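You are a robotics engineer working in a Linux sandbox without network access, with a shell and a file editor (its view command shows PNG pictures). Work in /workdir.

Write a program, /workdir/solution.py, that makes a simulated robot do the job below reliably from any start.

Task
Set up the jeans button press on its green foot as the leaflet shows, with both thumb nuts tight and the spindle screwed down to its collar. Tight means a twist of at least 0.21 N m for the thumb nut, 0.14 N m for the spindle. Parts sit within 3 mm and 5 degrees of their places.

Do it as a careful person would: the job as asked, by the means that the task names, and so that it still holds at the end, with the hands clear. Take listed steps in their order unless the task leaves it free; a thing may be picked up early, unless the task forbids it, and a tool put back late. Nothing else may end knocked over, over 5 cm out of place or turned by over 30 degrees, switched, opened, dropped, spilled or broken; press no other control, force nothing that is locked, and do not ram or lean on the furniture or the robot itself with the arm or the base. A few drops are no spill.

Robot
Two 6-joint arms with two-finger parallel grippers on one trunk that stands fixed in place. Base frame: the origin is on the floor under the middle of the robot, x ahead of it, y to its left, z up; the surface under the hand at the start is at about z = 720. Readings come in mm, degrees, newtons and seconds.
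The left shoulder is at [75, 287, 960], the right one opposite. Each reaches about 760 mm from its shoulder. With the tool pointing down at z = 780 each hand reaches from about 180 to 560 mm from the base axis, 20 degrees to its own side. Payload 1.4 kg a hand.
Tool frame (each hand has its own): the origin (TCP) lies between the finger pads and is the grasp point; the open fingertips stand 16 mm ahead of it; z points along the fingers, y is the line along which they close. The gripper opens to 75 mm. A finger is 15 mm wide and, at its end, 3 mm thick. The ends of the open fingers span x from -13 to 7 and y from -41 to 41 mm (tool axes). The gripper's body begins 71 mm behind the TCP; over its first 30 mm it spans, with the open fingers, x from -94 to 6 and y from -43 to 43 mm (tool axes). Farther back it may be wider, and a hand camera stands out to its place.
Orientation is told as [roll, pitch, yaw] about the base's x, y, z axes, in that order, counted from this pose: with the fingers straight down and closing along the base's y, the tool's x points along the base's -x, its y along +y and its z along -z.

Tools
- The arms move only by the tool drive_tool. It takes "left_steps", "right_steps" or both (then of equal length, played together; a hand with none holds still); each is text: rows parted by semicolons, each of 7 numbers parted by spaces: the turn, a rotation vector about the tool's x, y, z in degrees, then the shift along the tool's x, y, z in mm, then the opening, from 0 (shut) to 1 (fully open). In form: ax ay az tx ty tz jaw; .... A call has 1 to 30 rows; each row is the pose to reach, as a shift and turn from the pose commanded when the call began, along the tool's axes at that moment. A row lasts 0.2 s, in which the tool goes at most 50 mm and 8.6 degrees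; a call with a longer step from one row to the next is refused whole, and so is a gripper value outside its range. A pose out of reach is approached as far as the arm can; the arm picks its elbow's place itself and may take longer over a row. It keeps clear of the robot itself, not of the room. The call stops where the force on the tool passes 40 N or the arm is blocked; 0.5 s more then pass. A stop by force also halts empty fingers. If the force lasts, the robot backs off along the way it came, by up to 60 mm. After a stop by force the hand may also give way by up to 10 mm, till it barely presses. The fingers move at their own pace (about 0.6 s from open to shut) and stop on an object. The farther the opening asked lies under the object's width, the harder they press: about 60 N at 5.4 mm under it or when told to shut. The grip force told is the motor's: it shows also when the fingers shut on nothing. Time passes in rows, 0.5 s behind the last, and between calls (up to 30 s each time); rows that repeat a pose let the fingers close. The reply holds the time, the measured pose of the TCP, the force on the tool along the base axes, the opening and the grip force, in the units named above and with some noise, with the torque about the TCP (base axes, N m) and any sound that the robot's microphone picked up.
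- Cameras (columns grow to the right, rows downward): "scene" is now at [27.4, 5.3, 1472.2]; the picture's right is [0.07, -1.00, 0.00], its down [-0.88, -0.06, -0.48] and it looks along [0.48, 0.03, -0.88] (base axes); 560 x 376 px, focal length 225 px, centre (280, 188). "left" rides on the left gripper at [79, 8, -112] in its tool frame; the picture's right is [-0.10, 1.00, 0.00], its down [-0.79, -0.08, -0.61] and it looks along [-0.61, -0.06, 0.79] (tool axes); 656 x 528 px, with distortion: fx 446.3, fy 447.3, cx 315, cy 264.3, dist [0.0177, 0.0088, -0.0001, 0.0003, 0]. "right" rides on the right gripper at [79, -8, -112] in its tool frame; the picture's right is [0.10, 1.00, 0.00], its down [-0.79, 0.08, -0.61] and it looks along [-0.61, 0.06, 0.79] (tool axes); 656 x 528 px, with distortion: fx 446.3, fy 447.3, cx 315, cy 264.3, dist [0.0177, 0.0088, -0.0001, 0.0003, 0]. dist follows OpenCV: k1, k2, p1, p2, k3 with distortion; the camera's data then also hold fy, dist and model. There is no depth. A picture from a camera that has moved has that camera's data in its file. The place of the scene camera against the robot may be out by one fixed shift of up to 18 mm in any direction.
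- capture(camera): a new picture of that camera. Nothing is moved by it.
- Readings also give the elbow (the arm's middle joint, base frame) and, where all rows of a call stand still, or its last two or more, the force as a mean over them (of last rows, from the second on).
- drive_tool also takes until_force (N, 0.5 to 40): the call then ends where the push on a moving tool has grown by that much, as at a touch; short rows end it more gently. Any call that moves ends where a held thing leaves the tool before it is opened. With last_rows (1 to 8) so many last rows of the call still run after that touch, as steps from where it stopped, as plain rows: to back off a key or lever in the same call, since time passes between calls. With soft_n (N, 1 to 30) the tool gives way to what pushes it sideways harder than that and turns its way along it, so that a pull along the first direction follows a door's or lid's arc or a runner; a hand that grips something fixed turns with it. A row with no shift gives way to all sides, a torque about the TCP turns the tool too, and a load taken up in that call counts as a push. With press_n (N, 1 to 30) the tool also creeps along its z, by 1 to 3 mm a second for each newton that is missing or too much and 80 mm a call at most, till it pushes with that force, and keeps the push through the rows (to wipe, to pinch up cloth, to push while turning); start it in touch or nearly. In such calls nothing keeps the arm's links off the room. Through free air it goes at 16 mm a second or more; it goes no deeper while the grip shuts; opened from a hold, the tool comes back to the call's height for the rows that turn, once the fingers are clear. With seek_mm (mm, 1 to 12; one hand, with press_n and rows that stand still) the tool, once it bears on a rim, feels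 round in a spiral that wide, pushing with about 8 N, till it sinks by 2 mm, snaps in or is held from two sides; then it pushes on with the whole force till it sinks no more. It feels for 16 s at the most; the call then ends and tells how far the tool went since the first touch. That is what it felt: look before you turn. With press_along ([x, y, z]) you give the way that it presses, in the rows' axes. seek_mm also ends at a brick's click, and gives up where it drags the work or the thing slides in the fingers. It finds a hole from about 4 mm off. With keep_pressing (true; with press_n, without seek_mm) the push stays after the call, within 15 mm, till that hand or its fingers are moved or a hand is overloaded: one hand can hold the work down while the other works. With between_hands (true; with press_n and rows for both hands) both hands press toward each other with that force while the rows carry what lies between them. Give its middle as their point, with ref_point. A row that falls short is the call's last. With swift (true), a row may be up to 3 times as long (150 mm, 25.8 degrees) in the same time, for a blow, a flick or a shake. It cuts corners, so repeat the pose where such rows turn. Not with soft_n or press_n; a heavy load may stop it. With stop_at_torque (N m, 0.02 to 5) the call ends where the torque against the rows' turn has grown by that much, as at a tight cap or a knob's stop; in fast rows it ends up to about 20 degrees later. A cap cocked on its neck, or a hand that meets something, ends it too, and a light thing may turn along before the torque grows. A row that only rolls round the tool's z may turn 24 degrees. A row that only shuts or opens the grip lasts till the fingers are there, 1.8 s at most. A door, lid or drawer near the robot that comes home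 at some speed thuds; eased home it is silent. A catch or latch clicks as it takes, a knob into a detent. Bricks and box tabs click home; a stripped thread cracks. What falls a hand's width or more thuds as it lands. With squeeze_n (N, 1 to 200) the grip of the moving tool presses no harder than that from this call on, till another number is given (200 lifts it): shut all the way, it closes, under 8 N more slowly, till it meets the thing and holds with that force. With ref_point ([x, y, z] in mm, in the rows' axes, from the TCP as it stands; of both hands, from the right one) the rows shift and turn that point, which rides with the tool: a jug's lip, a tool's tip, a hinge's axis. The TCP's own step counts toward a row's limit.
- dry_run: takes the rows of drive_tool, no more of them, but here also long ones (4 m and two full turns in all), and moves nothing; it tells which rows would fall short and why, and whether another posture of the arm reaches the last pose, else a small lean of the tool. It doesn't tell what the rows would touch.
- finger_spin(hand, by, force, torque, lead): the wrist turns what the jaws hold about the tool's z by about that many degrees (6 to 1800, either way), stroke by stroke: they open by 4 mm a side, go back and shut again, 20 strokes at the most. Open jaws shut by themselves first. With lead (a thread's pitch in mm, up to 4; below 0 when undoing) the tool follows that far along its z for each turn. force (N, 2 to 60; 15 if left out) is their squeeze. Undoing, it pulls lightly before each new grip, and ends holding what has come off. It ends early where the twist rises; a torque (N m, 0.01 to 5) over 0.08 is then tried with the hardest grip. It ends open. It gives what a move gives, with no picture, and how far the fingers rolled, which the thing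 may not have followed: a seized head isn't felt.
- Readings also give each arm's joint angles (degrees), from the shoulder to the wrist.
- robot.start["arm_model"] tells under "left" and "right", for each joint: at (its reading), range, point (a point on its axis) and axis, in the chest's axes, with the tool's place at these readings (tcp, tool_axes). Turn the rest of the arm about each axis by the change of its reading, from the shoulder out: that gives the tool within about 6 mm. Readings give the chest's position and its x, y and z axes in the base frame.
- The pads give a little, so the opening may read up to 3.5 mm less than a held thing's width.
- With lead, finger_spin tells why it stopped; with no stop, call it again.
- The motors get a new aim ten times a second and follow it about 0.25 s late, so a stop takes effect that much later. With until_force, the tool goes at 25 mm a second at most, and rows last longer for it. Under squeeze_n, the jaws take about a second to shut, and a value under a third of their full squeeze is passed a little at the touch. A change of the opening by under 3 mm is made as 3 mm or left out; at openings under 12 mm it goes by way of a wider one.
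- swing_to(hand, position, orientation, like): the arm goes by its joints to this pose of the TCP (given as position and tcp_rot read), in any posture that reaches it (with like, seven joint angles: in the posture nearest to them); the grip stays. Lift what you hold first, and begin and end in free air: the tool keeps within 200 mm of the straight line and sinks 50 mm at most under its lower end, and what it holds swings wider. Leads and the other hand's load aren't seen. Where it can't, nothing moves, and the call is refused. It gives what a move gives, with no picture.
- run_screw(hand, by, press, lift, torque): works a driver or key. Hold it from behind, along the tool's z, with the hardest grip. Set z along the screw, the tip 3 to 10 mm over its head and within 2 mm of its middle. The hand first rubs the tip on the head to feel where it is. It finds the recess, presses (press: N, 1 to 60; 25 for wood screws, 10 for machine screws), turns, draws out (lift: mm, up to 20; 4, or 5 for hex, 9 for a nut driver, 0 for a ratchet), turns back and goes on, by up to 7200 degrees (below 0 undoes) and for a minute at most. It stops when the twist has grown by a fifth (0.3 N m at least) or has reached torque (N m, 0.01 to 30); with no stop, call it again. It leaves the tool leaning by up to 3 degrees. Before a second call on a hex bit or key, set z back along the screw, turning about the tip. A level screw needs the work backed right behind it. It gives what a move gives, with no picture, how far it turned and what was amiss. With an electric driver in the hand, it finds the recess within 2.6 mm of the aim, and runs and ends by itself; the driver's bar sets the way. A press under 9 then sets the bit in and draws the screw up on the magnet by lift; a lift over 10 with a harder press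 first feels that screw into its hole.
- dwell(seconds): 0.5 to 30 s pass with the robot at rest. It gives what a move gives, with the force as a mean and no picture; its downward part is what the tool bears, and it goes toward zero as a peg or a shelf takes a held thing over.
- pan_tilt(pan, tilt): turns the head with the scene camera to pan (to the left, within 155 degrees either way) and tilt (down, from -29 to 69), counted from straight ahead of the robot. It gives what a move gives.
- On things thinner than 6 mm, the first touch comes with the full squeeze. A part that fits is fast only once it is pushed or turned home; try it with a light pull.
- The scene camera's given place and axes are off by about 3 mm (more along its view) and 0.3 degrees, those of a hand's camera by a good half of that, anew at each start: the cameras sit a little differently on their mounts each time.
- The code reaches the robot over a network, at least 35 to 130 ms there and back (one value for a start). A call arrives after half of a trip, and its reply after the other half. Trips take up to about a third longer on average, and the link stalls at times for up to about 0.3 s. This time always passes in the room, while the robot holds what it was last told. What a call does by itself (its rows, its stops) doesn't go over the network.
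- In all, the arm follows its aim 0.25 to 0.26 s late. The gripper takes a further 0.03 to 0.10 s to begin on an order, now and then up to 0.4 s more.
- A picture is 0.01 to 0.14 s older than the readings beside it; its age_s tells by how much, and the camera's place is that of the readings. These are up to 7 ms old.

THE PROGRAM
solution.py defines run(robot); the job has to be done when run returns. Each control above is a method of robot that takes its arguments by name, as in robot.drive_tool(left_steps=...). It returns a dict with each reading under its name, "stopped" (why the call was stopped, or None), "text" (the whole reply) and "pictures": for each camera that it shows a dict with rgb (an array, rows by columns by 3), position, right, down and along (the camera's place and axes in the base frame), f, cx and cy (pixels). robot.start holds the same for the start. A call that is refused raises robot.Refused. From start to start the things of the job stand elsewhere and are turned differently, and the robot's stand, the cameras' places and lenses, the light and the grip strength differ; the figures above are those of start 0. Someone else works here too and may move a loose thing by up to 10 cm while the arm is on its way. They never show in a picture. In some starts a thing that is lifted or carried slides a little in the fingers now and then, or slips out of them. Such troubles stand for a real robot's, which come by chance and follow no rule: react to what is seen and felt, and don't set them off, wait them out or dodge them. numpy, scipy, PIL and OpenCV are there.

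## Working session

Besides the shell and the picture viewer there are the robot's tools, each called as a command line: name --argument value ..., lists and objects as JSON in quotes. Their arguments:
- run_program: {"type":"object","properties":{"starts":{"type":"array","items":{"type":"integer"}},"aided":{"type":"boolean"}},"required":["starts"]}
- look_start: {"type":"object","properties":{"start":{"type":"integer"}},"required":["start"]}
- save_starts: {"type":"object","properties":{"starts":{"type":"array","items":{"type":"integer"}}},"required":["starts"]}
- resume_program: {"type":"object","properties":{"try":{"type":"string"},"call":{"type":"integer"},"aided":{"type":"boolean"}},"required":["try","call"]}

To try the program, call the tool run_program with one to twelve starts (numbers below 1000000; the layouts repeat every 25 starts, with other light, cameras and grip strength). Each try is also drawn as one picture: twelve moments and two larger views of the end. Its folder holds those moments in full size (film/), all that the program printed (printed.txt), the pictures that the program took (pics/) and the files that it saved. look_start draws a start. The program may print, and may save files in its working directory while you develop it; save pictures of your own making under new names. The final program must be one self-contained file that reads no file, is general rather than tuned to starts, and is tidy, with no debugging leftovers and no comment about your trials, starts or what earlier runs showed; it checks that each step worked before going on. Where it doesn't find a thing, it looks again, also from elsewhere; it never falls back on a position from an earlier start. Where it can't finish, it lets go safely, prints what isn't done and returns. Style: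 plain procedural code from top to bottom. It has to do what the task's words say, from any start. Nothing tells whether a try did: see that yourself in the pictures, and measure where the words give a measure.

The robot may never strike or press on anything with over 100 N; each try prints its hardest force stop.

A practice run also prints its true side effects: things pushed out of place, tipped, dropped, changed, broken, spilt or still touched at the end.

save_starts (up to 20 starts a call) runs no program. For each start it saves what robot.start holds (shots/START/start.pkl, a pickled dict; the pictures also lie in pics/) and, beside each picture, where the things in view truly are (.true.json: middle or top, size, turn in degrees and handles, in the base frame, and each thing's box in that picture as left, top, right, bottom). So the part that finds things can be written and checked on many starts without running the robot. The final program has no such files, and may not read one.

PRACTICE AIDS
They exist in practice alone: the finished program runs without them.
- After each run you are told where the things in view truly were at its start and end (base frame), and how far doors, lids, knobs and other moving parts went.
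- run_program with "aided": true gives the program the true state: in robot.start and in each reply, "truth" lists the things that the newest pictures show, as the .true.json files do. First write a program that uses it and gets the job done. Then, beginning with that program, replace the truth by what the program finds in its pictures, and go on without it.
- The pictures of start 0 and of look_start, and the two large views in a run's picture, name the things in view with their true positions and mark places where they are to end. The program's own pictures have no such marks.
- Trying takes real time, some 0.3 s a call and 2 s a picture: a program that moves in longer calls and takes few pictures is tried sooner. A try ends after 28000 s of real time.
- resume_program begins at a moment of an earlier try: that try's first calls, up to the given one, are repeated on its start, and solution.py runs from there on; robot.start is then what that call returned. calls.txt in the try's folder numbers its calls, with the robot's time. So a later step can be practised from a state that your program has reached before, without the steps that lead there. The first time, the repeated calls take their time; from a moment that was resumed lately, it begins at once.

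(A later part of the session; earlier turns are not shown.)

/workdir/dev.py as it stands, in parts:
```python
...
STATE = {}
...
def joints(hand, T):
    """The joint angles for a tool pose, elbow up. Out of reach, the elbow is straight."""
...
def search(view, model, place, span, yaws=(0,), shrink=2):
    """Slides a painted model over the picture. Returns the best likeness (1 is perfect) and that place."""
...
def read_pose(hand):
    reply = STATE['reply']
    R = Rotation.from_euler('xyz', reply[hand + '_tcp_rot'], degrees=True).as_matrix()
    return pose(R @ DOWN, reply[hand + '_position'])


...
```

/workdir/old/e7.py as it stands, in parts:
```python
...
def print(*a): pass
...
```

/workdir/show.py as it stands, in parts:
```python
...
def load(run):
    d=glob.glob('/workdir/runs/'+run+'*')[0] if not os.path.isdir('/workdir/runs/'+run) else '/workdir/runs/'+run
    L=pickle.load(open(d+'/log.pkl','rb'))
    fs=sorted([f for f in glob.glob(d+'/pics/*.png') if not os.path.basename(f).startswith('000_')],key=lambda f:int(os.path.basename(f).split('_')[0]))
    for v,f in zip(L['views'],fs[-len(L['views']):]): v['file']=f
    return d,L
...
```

run_program --starts '[12,13,14,15,16,17,18,19,20,21,22,23]' --aided true

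```text
start 12: the program ran to its end; ended at 319 s after 230 calls; force stops 0; side effects: none; picture: runs/041_start12/film.png
truly, at the start (base frame, mm): cup die middle [532.0, -5.0, 756.0], turned -54.0 degrees; punch plate middle [417.0, 386.0, 743.0], turned -57.0 degrees; bridge middle [335.0, 211.0, 733.0], turned 60.0 degrees; spring sleeve middle [466.0, 256.0, 738.0], turned -44.0 degrees; spring sleeve middle [342.0, 40.0, 738.0], turned 65.0 degrees; thumb nut middle [547.0, 117.0, 728.0], turned -13.0 degrees; thumb nut middle [409.0, -230.0, 728.0], turned 73.0 degrees; spindle middle [582.0, -74.0, 765.0], turned -54.0 degrees; plate rest middle [417.0, 386.0, 731.0], turned -57.0 degrees; die block middle [559.0, -42.0, 738.0], turned -54.0 degrees; scrap tray middle [417.0, -375.0, 737.0], turned -90.0 degrees
truly, at the end (base frame, mm): cup die middle [418.0, 100.0, 742.0], turned -11.0 degrees; punch plate middle [417.0, 386.0, 743.0], turned -57.0 degrees; bridge middle [335.0, 211.0, 733.0], turned 60.0 degrees; spring sleeve middle [417.0, 47.0, 760.0], turned -76.0 degrees; spring sleeve middle [359.0, 129.0, 732.0], turned -166.0 degrees; thumb nut middle [547.0, 117.0, 728.0], turned -13.0 degrees; thumb nut middle [409.0, -230.0, 728.0], turned 73.0 degrees; spindle middle [581.0, -74.0, 765.0], turned -53.0 degrees; die block middle [557.0, -42.0, 738.0], turned -53.0 degrees; plate rest middle [417.0, 386.0, 731.0], turned -57.0 degrees; clamp nut middle [407.0, -600.0, 869.0], turned -90.0 degrees; grader lid middle [407.0, -600.0, 844.0], turned -90.0 degrees; scrap tray middle [417.0, -375.0, 737.0], turned -90.0 degrees; red sieve middle [407.0, -600.0, 822.0], turned -90.0 degrees; cracked sieve middle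 [407.0, -600.0, 801.0], turned -90.0 degrees; blue sieve middle [407.0, -600.0, 780.0], turned -90.0 degrees
The sleeve: the left hand was stopped: stopped in row 5 (left hand): the held thing left the tool.
The sleeve: it is not where it was seen.
The sleeve: it is not where it was seen.
The sleeve: it is not where it was seen.
The sleeve: it is not where it was seen.
The sleeve: it is not where it was seen.
The sleeve: it is not where it was seen.
The sleeve: it is not where it was seen.
^^^^^^^^
  File "solution.py", line 1758, in fit_part
    raise Trouble('the %s is not in its place' % name)
<run_path>.Trouble: the sleeve is not in its place

start 13: the program ran to its end; ended at 332 s after 249 calls; force stops 0; side effects: press ram is still touched; picture: runs/041_start13/film.png
truly, at the start (base frame, mm): cup die middle [519.0, -164.0, 756.0], turned -66.0 degrees; punch plate middle [537.0, 272.0, 743.0], turned -93.0 degrees; bridge middle [395.0, 134.0, 733.0], turned 124.0 degrees; spring sleeve middle [653.0, 222.0, 738.0], turned 39.0 degrees; thumb nut middle [664.0, 69.0, 728.0], turned 137.0 degrees; thumb nut middle [347.0, -175.0, 728.0], turned 110.0 degrees; spindle middle [554.0, -241.0, 765.0], turned -66.0 degrees; plate rest middle [537.0, 272.0, 731.0], turned -93.0 degrees; die block middle [537.0, -205.0, 738.0], turned -66.0 degrees
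truly, at the end (base frame, mm): cup die middle [518.0, 50.0, 742.0], turned -80.0 degrees; punch plate middle [494.0, 289.0, 859.0], turned -93.0 degrees; bridge middle [395.0, 134.0, 733.0], turned 124.0 degrees; spring sleeve middle [516.0, 102.0, 760.0], turned 26.0 degrees; spring sleeve middle [517.0, -2.0, 760.0], turned 100.0 degrees; thumb nut middle [664.0, 69.0, 728.0], turned 137.0 degrees; thumb nut middle [347.0, -175.0, 728.0], turned 110.0 degrees; spindle middle [554.0, -243.0, 765.0], turned -66.0 degrees; plate rest middle [536.0, 272.0, 731.0], turned -93.0 degrees; leaflet middle [824.0, 123.0, 853.0], turned -98.0 degrees; scrap tray middle [517.0, -425.0, 737.0], turned -90.0 degrees; die block middle [537.0, -207.0, 738.0], turned -66.0 degrees
The plate: the left hand was stopped: a pose was out of reach.
The plate: the left hand was stopped: a pose was out of reach.
The plate: the left hand was stopped: a pose was out of reach.
The plate: the left hand was stopped: a pose was out of reach.
The plate: the left hand was stopped: a pose was out of reach.
The plate: the left hand was stopped: a pose was out of reach.
The plate: the left hand was stopped: a pose was out of reach.
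The plate: the left hand was stopped: a pose was out of reach.
^^^^^^^^^
  File "solution.py", line 1758, in fit_part
    raise Trouble('the %s is not in its place' % name)
<run_path>.Trouble: the plate is not in its place

start 14: the program ran to its end; ended at 1268 s after 787 calls; force stops 0; side effects: none; picture: runs/041_start14/film.png
truly, at the start (base frame, mm): cup die middle [441.0, -306.0, 756.0], turned -110.0 degrees; punch plate middle [617.0, 0.0, 743.0], turned -148.0 degrees; bridge middle [535.0, 81.0, 733.0], turned 62.0 degrees; spring sleeve middle [674.0, -120.0, 738.0], turned 168.0 degrees; spring sleeve middle [570.0, 223.0, 738.0], turned -18.0 degrees; thumb nut middle [349.0, -8.0, 728.0], turned 148.0 degrees; thumb nut middle [400.0, -80.0, 728.0], turned 176.0 degrees; spindle middle [411.0, -386.0, 765.0], turned -110.0 degrees; die block middle [425.0, -349.0, 738.0], turned -110.0 degrees; plate rest middle [617.0, 0.0, 731.0], turned -148.0 degrees
truly, at the end (base frame, mm): cup die middle [471.0, -118.0, 742.0], turned -155.0 degrees; punch plate middle [472.0, -118.0, 779.0], turned -135.0 degrees; bridge middle [472.0, -117.0, 825.0], turned 45.0 degrees; spring sleeve middle [435.0, -155.0, 760.0], turned 171.0 degrees; spring sleeve middle [508.0, -82.0, 760.0], turned -153.0 degrees; thumb nut middle [435.0, -155.0, 838.0], turned -180.0 degrees; thumb nut middle [508.0, -81.0, 838.0], turned 177.0 degrees; spindle middle [472.0, -117.0, 835.0], turned -95.0 degrees; plate rest middle [617.0, 0.0, 731.0], turned -148.0 degrees; die block middle [425.0, -349.0, 738.0], turned -110.0 degrees; leaflet middle [669.0, -432.0, 853.0], turned -134.0 degrees
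The sleeve: the fingers did not get round it.
The sleeve: the left hand was stopped: a pose was out of reach.
The nut: it is not where it was seen.
, line 725, in glide
    raise Trouble('the %s hand was stopped: %s' % (hand, stopped))
<run_path>.Trouble: the right hand was stopped: a pose was out of reach

start 15: the program ran to its end; ended at 1252 s after 773 calls; force stops 0; side effects: none; picture: runs/041_start15/film.png
truly, at the start (base frame, mm): cup die middle [597.0, -32.0, 756.0], turned -101.0 degrees; punch plate middle [418.0, 296.0, 743.0], turned -110.0 degrees; bridge middle [578.0, 210.0, 733.0], turned 81.0 degrees; spring sleeve middle [497.0, 1.0, 738.0], turned 22.0 degrees; spring sleeve middle [342.0, -68.0, 738.0], turned 179.0 degrees; thumb nut middle [401.0, -203.0, 728.0], turned -148.0 degrees; thumb nut middle [260.0, 77.0, 728.0], turned 89.0 degrees; spindle middle [580.0, -115.0, 765.0], turned -101.0 degrees; plate rest middle [418.0, 296.0, 731.0], turned -110.0 degrees; die block middle [588.0, -76.0, 738.0], turned -101.0 degrees
truly, at the end (base frame, mm): cup die middle [417.0, 50.0, 742.0], turned -70.0 degrees; punch plate middle [417.0, 50.0, 779.0], turned 90.0 degrees; bridge middle [417.0, 49.0, 825.0], turned 90.0 degrees; spring sleeve middle [418.0, 102.0, 760.0], turned 11.0 degrees; spring sleeve middle [418.0, -2.0, 760.0], turned -177.0 degrees; thumb nut middle [417.0, -2.0, 838.0], turned -96.0 degrees; thumb nut middle [417.0, 102.0, 838.0], turned -173.0 degrees; spindle middle [417.0, 49.0, 835.0], turned -95.0 degrees; plate rest middle [418.0, 296.0, 731.0], turned -110.0 degrees; scrap tray middle [417.0, -425.0, 737.0], turned -90.0 degrees; clamp nut middle [407.0, -650.0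, 869.0], turned -90.0 degrees; grader lid middle [407.0, -650.0, 844.0], turned -90.0 degrees; red sieve middle [407.0, -650.0, 822.0], turned -90.0 degrees; cracked sieve middle [407.0, -650.0, 801.0], turned -90.0 degrees
The nut: stopped in row 1 (left hand): the held thing left the tool.
DONE

start 16: the program ran to its end; ended at 1265 s after 770 calls; force stops 0; side effects: none; picture: runs/041_start16/film.png
truly, at the start (base frame, mm): cup die middle [502.0, -169.0, 756.0], turned -123.0 degrees; punch plate middle [581.0, 279.0, 743.0], turned -66.0 degrees; bridge middle [407.0, 300.0, 733.0], turned -101.0 degrees; spring sleeve middle [634.0, 111.0, 738.0], turned -32.0 degrees; spring sleeve middle [345.0, -20.0, 738.0], turned 144.0 degrees; thumb nut middle [589.0, 23.0, 728.0], turned 22.0 degrees; thumb nut middle [303.0, -157.0, 728.0], turned 49.0 degrees; spindle middle [456.0, -241.0, 765.0], turned -123.0 degrees; die block middle [478.0, -207.0, 738.0], turned -123.0 degrees; plate rest middle [581.0, 279.0, 731.0], turned -66.0 degrees
truly, at the end (base frame, mm): cup die middle [467.0, 50.0, 742.0], turned -140.0 degrees; punch plate middle [467.0, 50.0, 779.0], turned -90.0 degrees; bridge middle [467.0, 49.0, 825.0], turned 90.0 degrees; spring sleeve middle [467.0, 102.0, 760.0], turned -40.0 degrees; spring sleeve middle [467.0, -2.0, 760.0], turned 132.0 degrees; thumb nut middle [467.0, 102.0, 838.0], turned 95.0 degrees; thumb nut middle [467.0, -2.0, 838.0], turned 52.0 degrees; spindle middle [467.0, 49.0, 835.0], turned -80.0 degrees; scrap tray middle [467.0, -425.0, 737.0], turned -90.0 degrees; die block middle [477.0, -207.0, 738.0], turned -123.0 degrees; clamp nut middle [457.0, -650.0, 869.0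], turned -90.0 degrees; grader lid middle [457.0, -650.0, 844.0], turned -90.0 degrees
The sleeve: it is not where it was seen.
DONE

start 17: the program ran to its end; ended at 691 s after 466 calls; force stops 0; side effects: none; picture: runs/041_start17/film.png
truly, at the start (base frame, mm): cup die middle [557.0, -127.0, 756.0], turned -119.0 degrees; punch plate middle [563.0, 167.0, 743.0], turned -115.0 degrees; bridge middle [354.0, 372.0, 733.0], turned 162.0 degrees; spring sleeve middle [360.0, 167.0, 738.0], turned 7.0 degrees; spring sleeve middle [256.0, 151.0, 738.0], turned -122.0 degrees; thumb nut middle [263.0, 77.0, 728.0], turned -78.0 degrees; thumb nut middle [527.0, -14.0, 728.0], turned -79.0 degrees; spindle middle [516.0, -202.0, 765.0], turned -119.0 degrees; clamp nut middle [407.0, -650.0, 869.0], turned -90.0 degrees; scrap tray middle [417.0, -425.0, 737.0], turned -90.0 degrees; grader lid middle [407.0, -650.0, 844.0], turned -90.0 degrees; red sieve middle [407.0, -650.0, 822.0], turned -90.0 degrees; cracked sieve middle [407.0, -650.0, 801.0], turned -90.0 degrees; blue sieve middle [407.0, -650.0, 780.0], turned -90.0 degrees; green sieve middle [407.0, -650.0, 759.0], turned -90.0 degrees; plate rest middle [563.0, 167.0, 731.0], turned -115.0 degrees
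truly, at the end (base frame, mm): cup die middle [417.0, 50.0, 742.0], turned -140.0 degrees; punch plate middle [417.0, 50.0, 779.0], turned 90.0 degrees; bridge middle [417.0, 50.0, 825.0], turned 90.0 degrees; spring sleeve middle [418.0, -2.0, 760.0], turned -11.0 degrees; spring sleeve middle [418.0, 102.0, 760.0], turned -163.0 degrees; thumb nut middle [417.0, -2.0, 838.0], turned -102.0 degrees; thumb nut middle [527.0, -14.0, 728.0], turned -79.0 degrees; spindle middle [514.0, -201.0, 765.0], turned -117.0 degrees; scrap tray middle [417.0, -425.0, 737.0], turned -90.0 degrees; clamp nut middle [407.0, -650.0, 869.0], turned -90.0 degrees; grader lid middle [407.0, -650.0, 844.0], turned -90.0 degrees; red sieve middle [407.0, -650.0, 822.0], turned -90.0 degrees; cracked sieve middle [407.0, -650.0, 801.0], turned -90.0 degrees
The nut: no hand can take it to its place.
The nut: no hand can take it to its place.
The nut: no hand can take it to its place.
The nut: no hand can take it to its place.
The nut: no hand can take it to its place.
The nut: no hand can take it to its place.
The nut: no hand can take it to its place.
The nut: no hand can take it to its place.
^^^^^^^^^^^
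  File "solution.py", line 1758, in fit_part
    raise Trouble('the %s is not in its place' % name)
<run_path>.Trouble: the nut is not in its place

start 18: the program ran to its end; ended at 1251 s after 787 calls; force stops 0; side effects: none; picture: runs/041_start18/film.png
truly, at the start (base frame, mm): cup die middle [597.0, -94.0, 756.0], turned -111.0 degrees; punch plate middle [622.0, 262.0, 743.0], turned -77.0 degrees; bridge middle [484.0, 335.0, 733.0], turned 87.0 degrees; spring sleeve middle [360.0, 363.0, 738.0], turned -34.0 degrees; spring sleeve middle [429.0, 40.0, 738.0], turned -114.0 degrees; thumb nut middle [372.0, 173.0, 728.0], turned 82.0 degrees; thumb nut middle [345.0, 91.0, 728.0], turned -102.0 degrees; spindle middle [567.0, -174.0, 765.0], turned -111.0 degrees; die block middle [581.0, -136.0, 738.0], turned -111.0 degrees; plate rest middle [622.0, 262.0, 731.0], turned -77.0 degrees
truly, at the end (base frame, mm): punch plate middle [517.0, 100.0, 779.0], turned -90.0 degrees; bridge middle [517.0, 100.0, 825.0], turned -90.0 degrees; spring sleeve middle [517.0, 48.0, 760.0], turned -102.0 degrees; thumb nut middle [517.0, 152.0, 838.0], turned 104.0 degrees; thumb nut middle [517.0, 48.0, 838.0], turned -57.0 degrees; spindle middle [517.0, 100.0, 835.0], turned -80.0 degrees; clamp nut middle [507.0, -600.0, 869.0], turned -90.0 degrees; grader lid middle [507.0, -600.0, 844.0], turned -90.0 degrees; scrap tray middle [517.0, -375.0, 737.0], turned -90.0 degrees; red sieve middle [507.0, -600.0, 822.0], turned -90.0 degrees; cracked sieve middle [507.0, -600.0, 801.0], turned -90.0 degrees
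The sleeve: it is not where it was seen.
DONE

start 19: the program ran to its end; ended at 1228 s after 716 calls; force stops 0; side effects: none; picture: runs/041_start19/film.png
truly, at the start (base frame, mm): cup die middle [399.0, -35.0, 756.0], turned -79.0 degrees; punch plate middle [631.0, 272.0, 743.0], turned -89.0 degrees; bridge middle [428.0, 392.0, 733.0], turned -134.0 degrees; spring sleeve middle [369.0, 210.0, 738.0], turned -168.0 degrees; spring sleeve middle [319.0, 349.0, 738.0], turned -88.0 degrees; thumb nut middle [564.0, 67.0, 728.0], turned -119.0 degrees; thumb nut middle [530.0, -120.0, 728.0], turned 167.0 degrees; spindle middle [415.0, -119.0, 765.0], turned -79.0 degrees; die block middle [408.0, -80.0, 738.0], turned -79.0 degrees; plate rest middle [631.0, 272.0, 731.0], turned -89.0 degrees
truly, at the end (base frame, mm): cup die middle [467.0, 100.0, 742.0], turned -31.0 degrees; punch plate middle [467.0, 100.0, 779.0], turned -90.0 degrees; bridge middle [467.0, 99.0, 825.0], turned 90.0 degrees; spring sleeve middle [467.0, 48.0, 760.0], turned 171.0 degrees; spring sleeve middle [468.0, 152.0, 760.0], turned -128.0 degrees; thumb nut middle [467.0, 152.0, 838.0], turned -16.0 degrees; thumb nut middle [467.0, 48.0, 838.0], turned -145.0 degrees; spindle middle [467.0, 99.0, 835.0], turned -31.0 degrees; die block middle [407.0, -79.0, 738.0], turned -79.0 degrees; plate rest middle [631.0, 272.0, 731.0], turned -89.0 degrees; clamp nut middle [457.0, -600.0, 869.0], turned -90.0 degrees; leaflet middle [797.0, 56.0, 853.0], turned -93.0 degrees; scrap tray middle [467.0, -375.0, 737.0], turned -90.0 degrees; grader lid middle [457.0, -600.0, 844.0], turned -90.0 degrees; red sieve middle [457.0, -600.0, 822.0],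 turned -90.0 degrees; cracked sieve middle [457.0, -600.0, 801.0], turned -90.0 degrees
", line 725, in glide
    raise Trouble('the %s hand was stopped: %s' % (hand, stopped))
<run_path>.Trouble: the left hand was stopped: a pose was out of reach

start 20: the program ran to its end; ended at 1310 s after 830 calls; force stops 0; side effects: none; picture: runs/041_start20/film.png
truly, at the start (base frame, mm): cup die middle [651.0, -124.0, 756.0], turned -68.0 degrees; punch plate middle [668.0, 276.0, 743.0], turned -55.0 degrees; bridge middle [429.0, 257.0, 733.0], turned -163.0 degrees; spring sleeve middle [428.0, 118.0, 738.0], turned -118.0 degrees; spring sleeve middle [361.0, 329.0, 738.0], turned 70.0 degrees; thumb nut middle [450.0, -50.0, 728.0], turned -122.0 degrees; thumb nut middle [518.0, -103.0, 728.0], turned -105.0 degrees; spindle middle [684.0, -203.0, 765.0], turned -68.0 degrees; clamp nut middle [507.0, -650.0, 869.0], turned -90.0 degrees; grader lid middle [507.0, -650.0, 844.0], turned -90.0 degrees; scrap tray middle [517.0, -425.0, 737.0], turned -90.0 degrees; red sieve middle [507.0, -650.0, 822.0], turned -90.0 degrees; cracked sieve middle [507.0, -650.0, 801.0], turned -90.0 degrees; blue sieve middle [507.0, -650.0, 780.0], turned -90.0 degrees; green sieve middle [507.0, -650.0, 759.0], turned -90.0 degrees; grader base middle [507.0, -650.0, 795.0], turned -90.0 degrees
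truly, at the end (base frame, mm): cup die middle [517.0, 50.0, 742.0], turned -79.0 degrees; punch plate middle [517.0, 50.0, 779.0], turned -90.0 degrees; bridge middle [516.0, 50.0, 825.0], turned 90.0 degrees; spring sleeve middle [518.0, -2.0, 760.0], turned -142.0 degrees; thumb nut middle [517.0, 102.0, 838.0], turned -88.0 degrees; thumb nut middle [517.0, -2.0, 838.0], turned -60.0 degrees; spindle middle [516.0, 50.0, 835.0], turned -20.0 degrees; scrap tray middle [517.0, -425.0, 737.0], turned -90.0 degrees; clamp nut middle [507.0, -650.0, 869.0], turned -90.0 degrees
The nut: a pose is out of reach.
The nut: a pose is out of reach.
DONE

start 21: the program ran to its end; ended at 1350 s after 853 calls; force stops 0; side effects: none; picture: runs/041_start21/film.png
truly, at the start (base frame, mm): cup die middle [501.0, -78.0, 756.0], turned -76.0 degrees; punch plate middle [413.0, 347.0, 743.0], turned -58.0 degrees; bridge middle [547.0, 197.0, 733.0], turned 162.0 degrees; spring sleeve middle [516.0, 57.0, 738.0], turned -145.0 degrees; spring sleeve middle [429.0, -73.0, 738.0], turned 118.0 degrees; thumb nut middle [322.0, -116.0, 728.0], turned 0.0 degrees; thumb nut middle [606.0, 3.0, 728.0], turned 35.0 degrees; spindle middle [522.0, -160.0, 765.0], turned -76.0 degrees; plate rest middle [413.0, 347.0, 731.0], turned -58.0 degrees; die block middle [512.0, -121.0, 738.0], turned -76.0 degrees; scrap tray middle [417.0, -375.0, 737.0], turned -90.0 degrees
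truly, at the end (base frame, mm): cup die middle [417.0, 100.0, 742.0], turned -100.0 degrees; punch plate middle [417.0, 100.0, 779.0], turned -90.0 degrees; bridge middle [417.0, 99.0, 825.0], turned 90.0 degrees; spring sleeve middle [418.0, 152.0, 760.0], turned -147.0 degrees; spring sleeve middle [417.0, 48.0, 760.0], turned 126.0 degrees; thumb nut middle [417.0, 48.0, 838.0], turned 62.0 degrees; thumb nut middle [417.0, 152.0, 838.0], turned 74.0 degrees; spindle middle [417.0, 99.0, 835.0], turned -70.0 degrees; die block middle [510.0, -122.0, 738.0], turned -75.0 degrees; clamp nut middle [407.0, -600.0, 869.0], turned -90.0 degrees; plate rest middle [413.0, 347.0, 731.0], turned -58.0 degrees; scrap tray middle [417.0, -375.0, 737.0], turned -90.0 degrees; grader lid middle [407.0, -600.0, 844.0], turned -90.0 degrees; red sieve middle [407.0, -600.0, 822.0], turned -90.0 degrees; leaflet middle [773.0, 114.0, 853.0], turned -87.0 degrees; cracked sieve middle [407.0, -600.0, 801.0], turned -90.0 degrees
The sleeve: it is not where it was seen.
The nut: stopped in row 1 (left hand): the held thing left the tool.
The nut: a pose was out of reach.
The nut: stopped in row 3 (left hand): the held thing left the tool.
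", line 725, in glide
    raise Trouble('the %s hand was stopped: %s' % (hand, stopped))
<run_path>.Trouble: the left hand was stopped: a pose was out of reach

start 22: the program ran to its end; ended at 1252 s after 792 calls; force stops 0; side effects: none; picture: runs/041_start22/film.png
truly, at the start (base frame, mm): cup die middle [453.0, -130.0, 756.0], turned -128.0 degrees; punch plate middle [407.0, 225.0, 743.0], turned -120.0 degrees; bridge middle [551.0, 30.0, 733.0], turned 66.0 degrees; spring sleeve middle [539.0, 205.0, 738.0], turned -119.0 degrees; spring sleeve middle [327.0, 16.0, 738.0], turned 18.0 degrees; thumb nut middle [447.0, -281.0, 728.0], turned -8.0 degrees; thumb nut middle [268.0, 43.0, 728.0], turned 69.0 degrees; spindle middle [401.0, -197.0, 765.0], turned -128.0 degrees; die block middle [426.0, -165.0, 738.0], turned -128.0 degrees; plate rest middle [407.0, 225.0, 731.0], turned -120.0 degrees; scrap tray middle [417.0, -425.0, 737.0], turned -90.0 degrees
truly, at the end (base frame, mm): cup die middle [417.0, 50.0, 742.0], turned -149.0 degrees; punch plate middle [417.0, 50.0, 779.0], turned 90.0 degrees; bridge middle [417.0, 50.0, 825.0], turned 90.0 degrees; spring sleeve middle [418.0, 102.0, 760.0], turned -142.0 degrees; spring sleeve middle [417.0, -2.0, 760.0], turned 6.0 degrees; thumb nut middle [417.0, -2.0, 838.0], turned 66.0 degrees; thumb nut middle [417.0, 102.0, 838.0], turned 159.0 degrees; spindle middle [417.0, 50.0, 835.0], turned -70.0 degrees; plate rest middle [407.0, 225.0, 731.0], turned -120.0 degrees; die block middle [425.0, -165.0, 738.0], turned -128.0 degrees; leaflet middle [723.0, 59.0, 853.0], turned -88.0 degrees; scrap tray middle [417.0, -425.0, 737.0], turned -90.0 degrees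; clamp nut middle [407.0, -650.0, 869.0], turned -90.0 degrees; grader lid middle [407.0, -650.0, 844.0], turned -90.0 degrees; red sieve middle [407.0, -650.0, 822.0], turned -90.0 degrees; cracked sieve middle [407.0, -650.0, 801.0], turned -90.0 degrees
", line 725, in glide
    raise Trouble('the %s hand was stopped: %s' % (hand, stopped))
<run_path>.Trouble: the left hand was stopped: a pose was out of reach

start 23: the program ran to its end; ended at 1304 s after 769 calls; force stops 0; side effects: none; picture: runs/041_start23/film.png
truly, at the start (base frame, mm): cup die middle [439.0, -239.0, 756.0], turned -124.0 degrees; punch plate middle [692.0, 27.0, 743.0], turned -145.0 degrees; bridge middle [613.0, 163.0, 733.0], turned 175.0 degrees; spring sleeve middle [393.0, 112.0, 738.0], turned 95.0 degrees; spring sleeve middle [513.0, 90.0, 738.0], turned 2.0 degrees; thumb nut middle [596.0, -113.0, 728.0], turned 51.0 degrees; thumb nut middle [364.0, -43.0, 728.0], turned -96.0 degrees; spindle middle [391.0, -309.0, 765.0], turned -124.0 degrees; die block middle [414.0, -276.0, 738.0], turned -124.0 degrees; scrap tray middle [136.0, -383.0, 737.0], turned -135.0 degrees
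truly, at the end (base frame, mm): cup die middle [472.0, -47.0, 742.0], turned -174.0 degrees; punch plate middle [472.0, -47.0, 779.0], turned -135.0 degrees; bridge middle [472.0, -47.0, 825.0], turned 45.0 degrees; spring sleeve middle [435.0, -84.0, 760.0], turned 79.0 degrees; spring sleeve middle [509.0, -11.0, 760.0], turned -3.0 degrees; thumb nut middle [508.0, -11.0, 838.0], turned 99.0 degrees; thumb nut middle [435.0, -84.0, 838.0], turned -66.0 degrees; spindle middle [472.0, -47.0, 835.0], turned -85.0 degrees; die block middle [414.0, -277.0, 738.0], turned -124.0 degrees; plate rest middle [692.0, 27.0, 731.0], turned -145.0 degrees; leaflet middle [726.0, -246.0, 853.0], turned -136.0 degrees
, line 725, in glide
    raise Trouble('the %s hand was stopped: %s' % (hand, stopped))
<run_path>.Trouble: the right hand was stopped: a pose was out of reach
```

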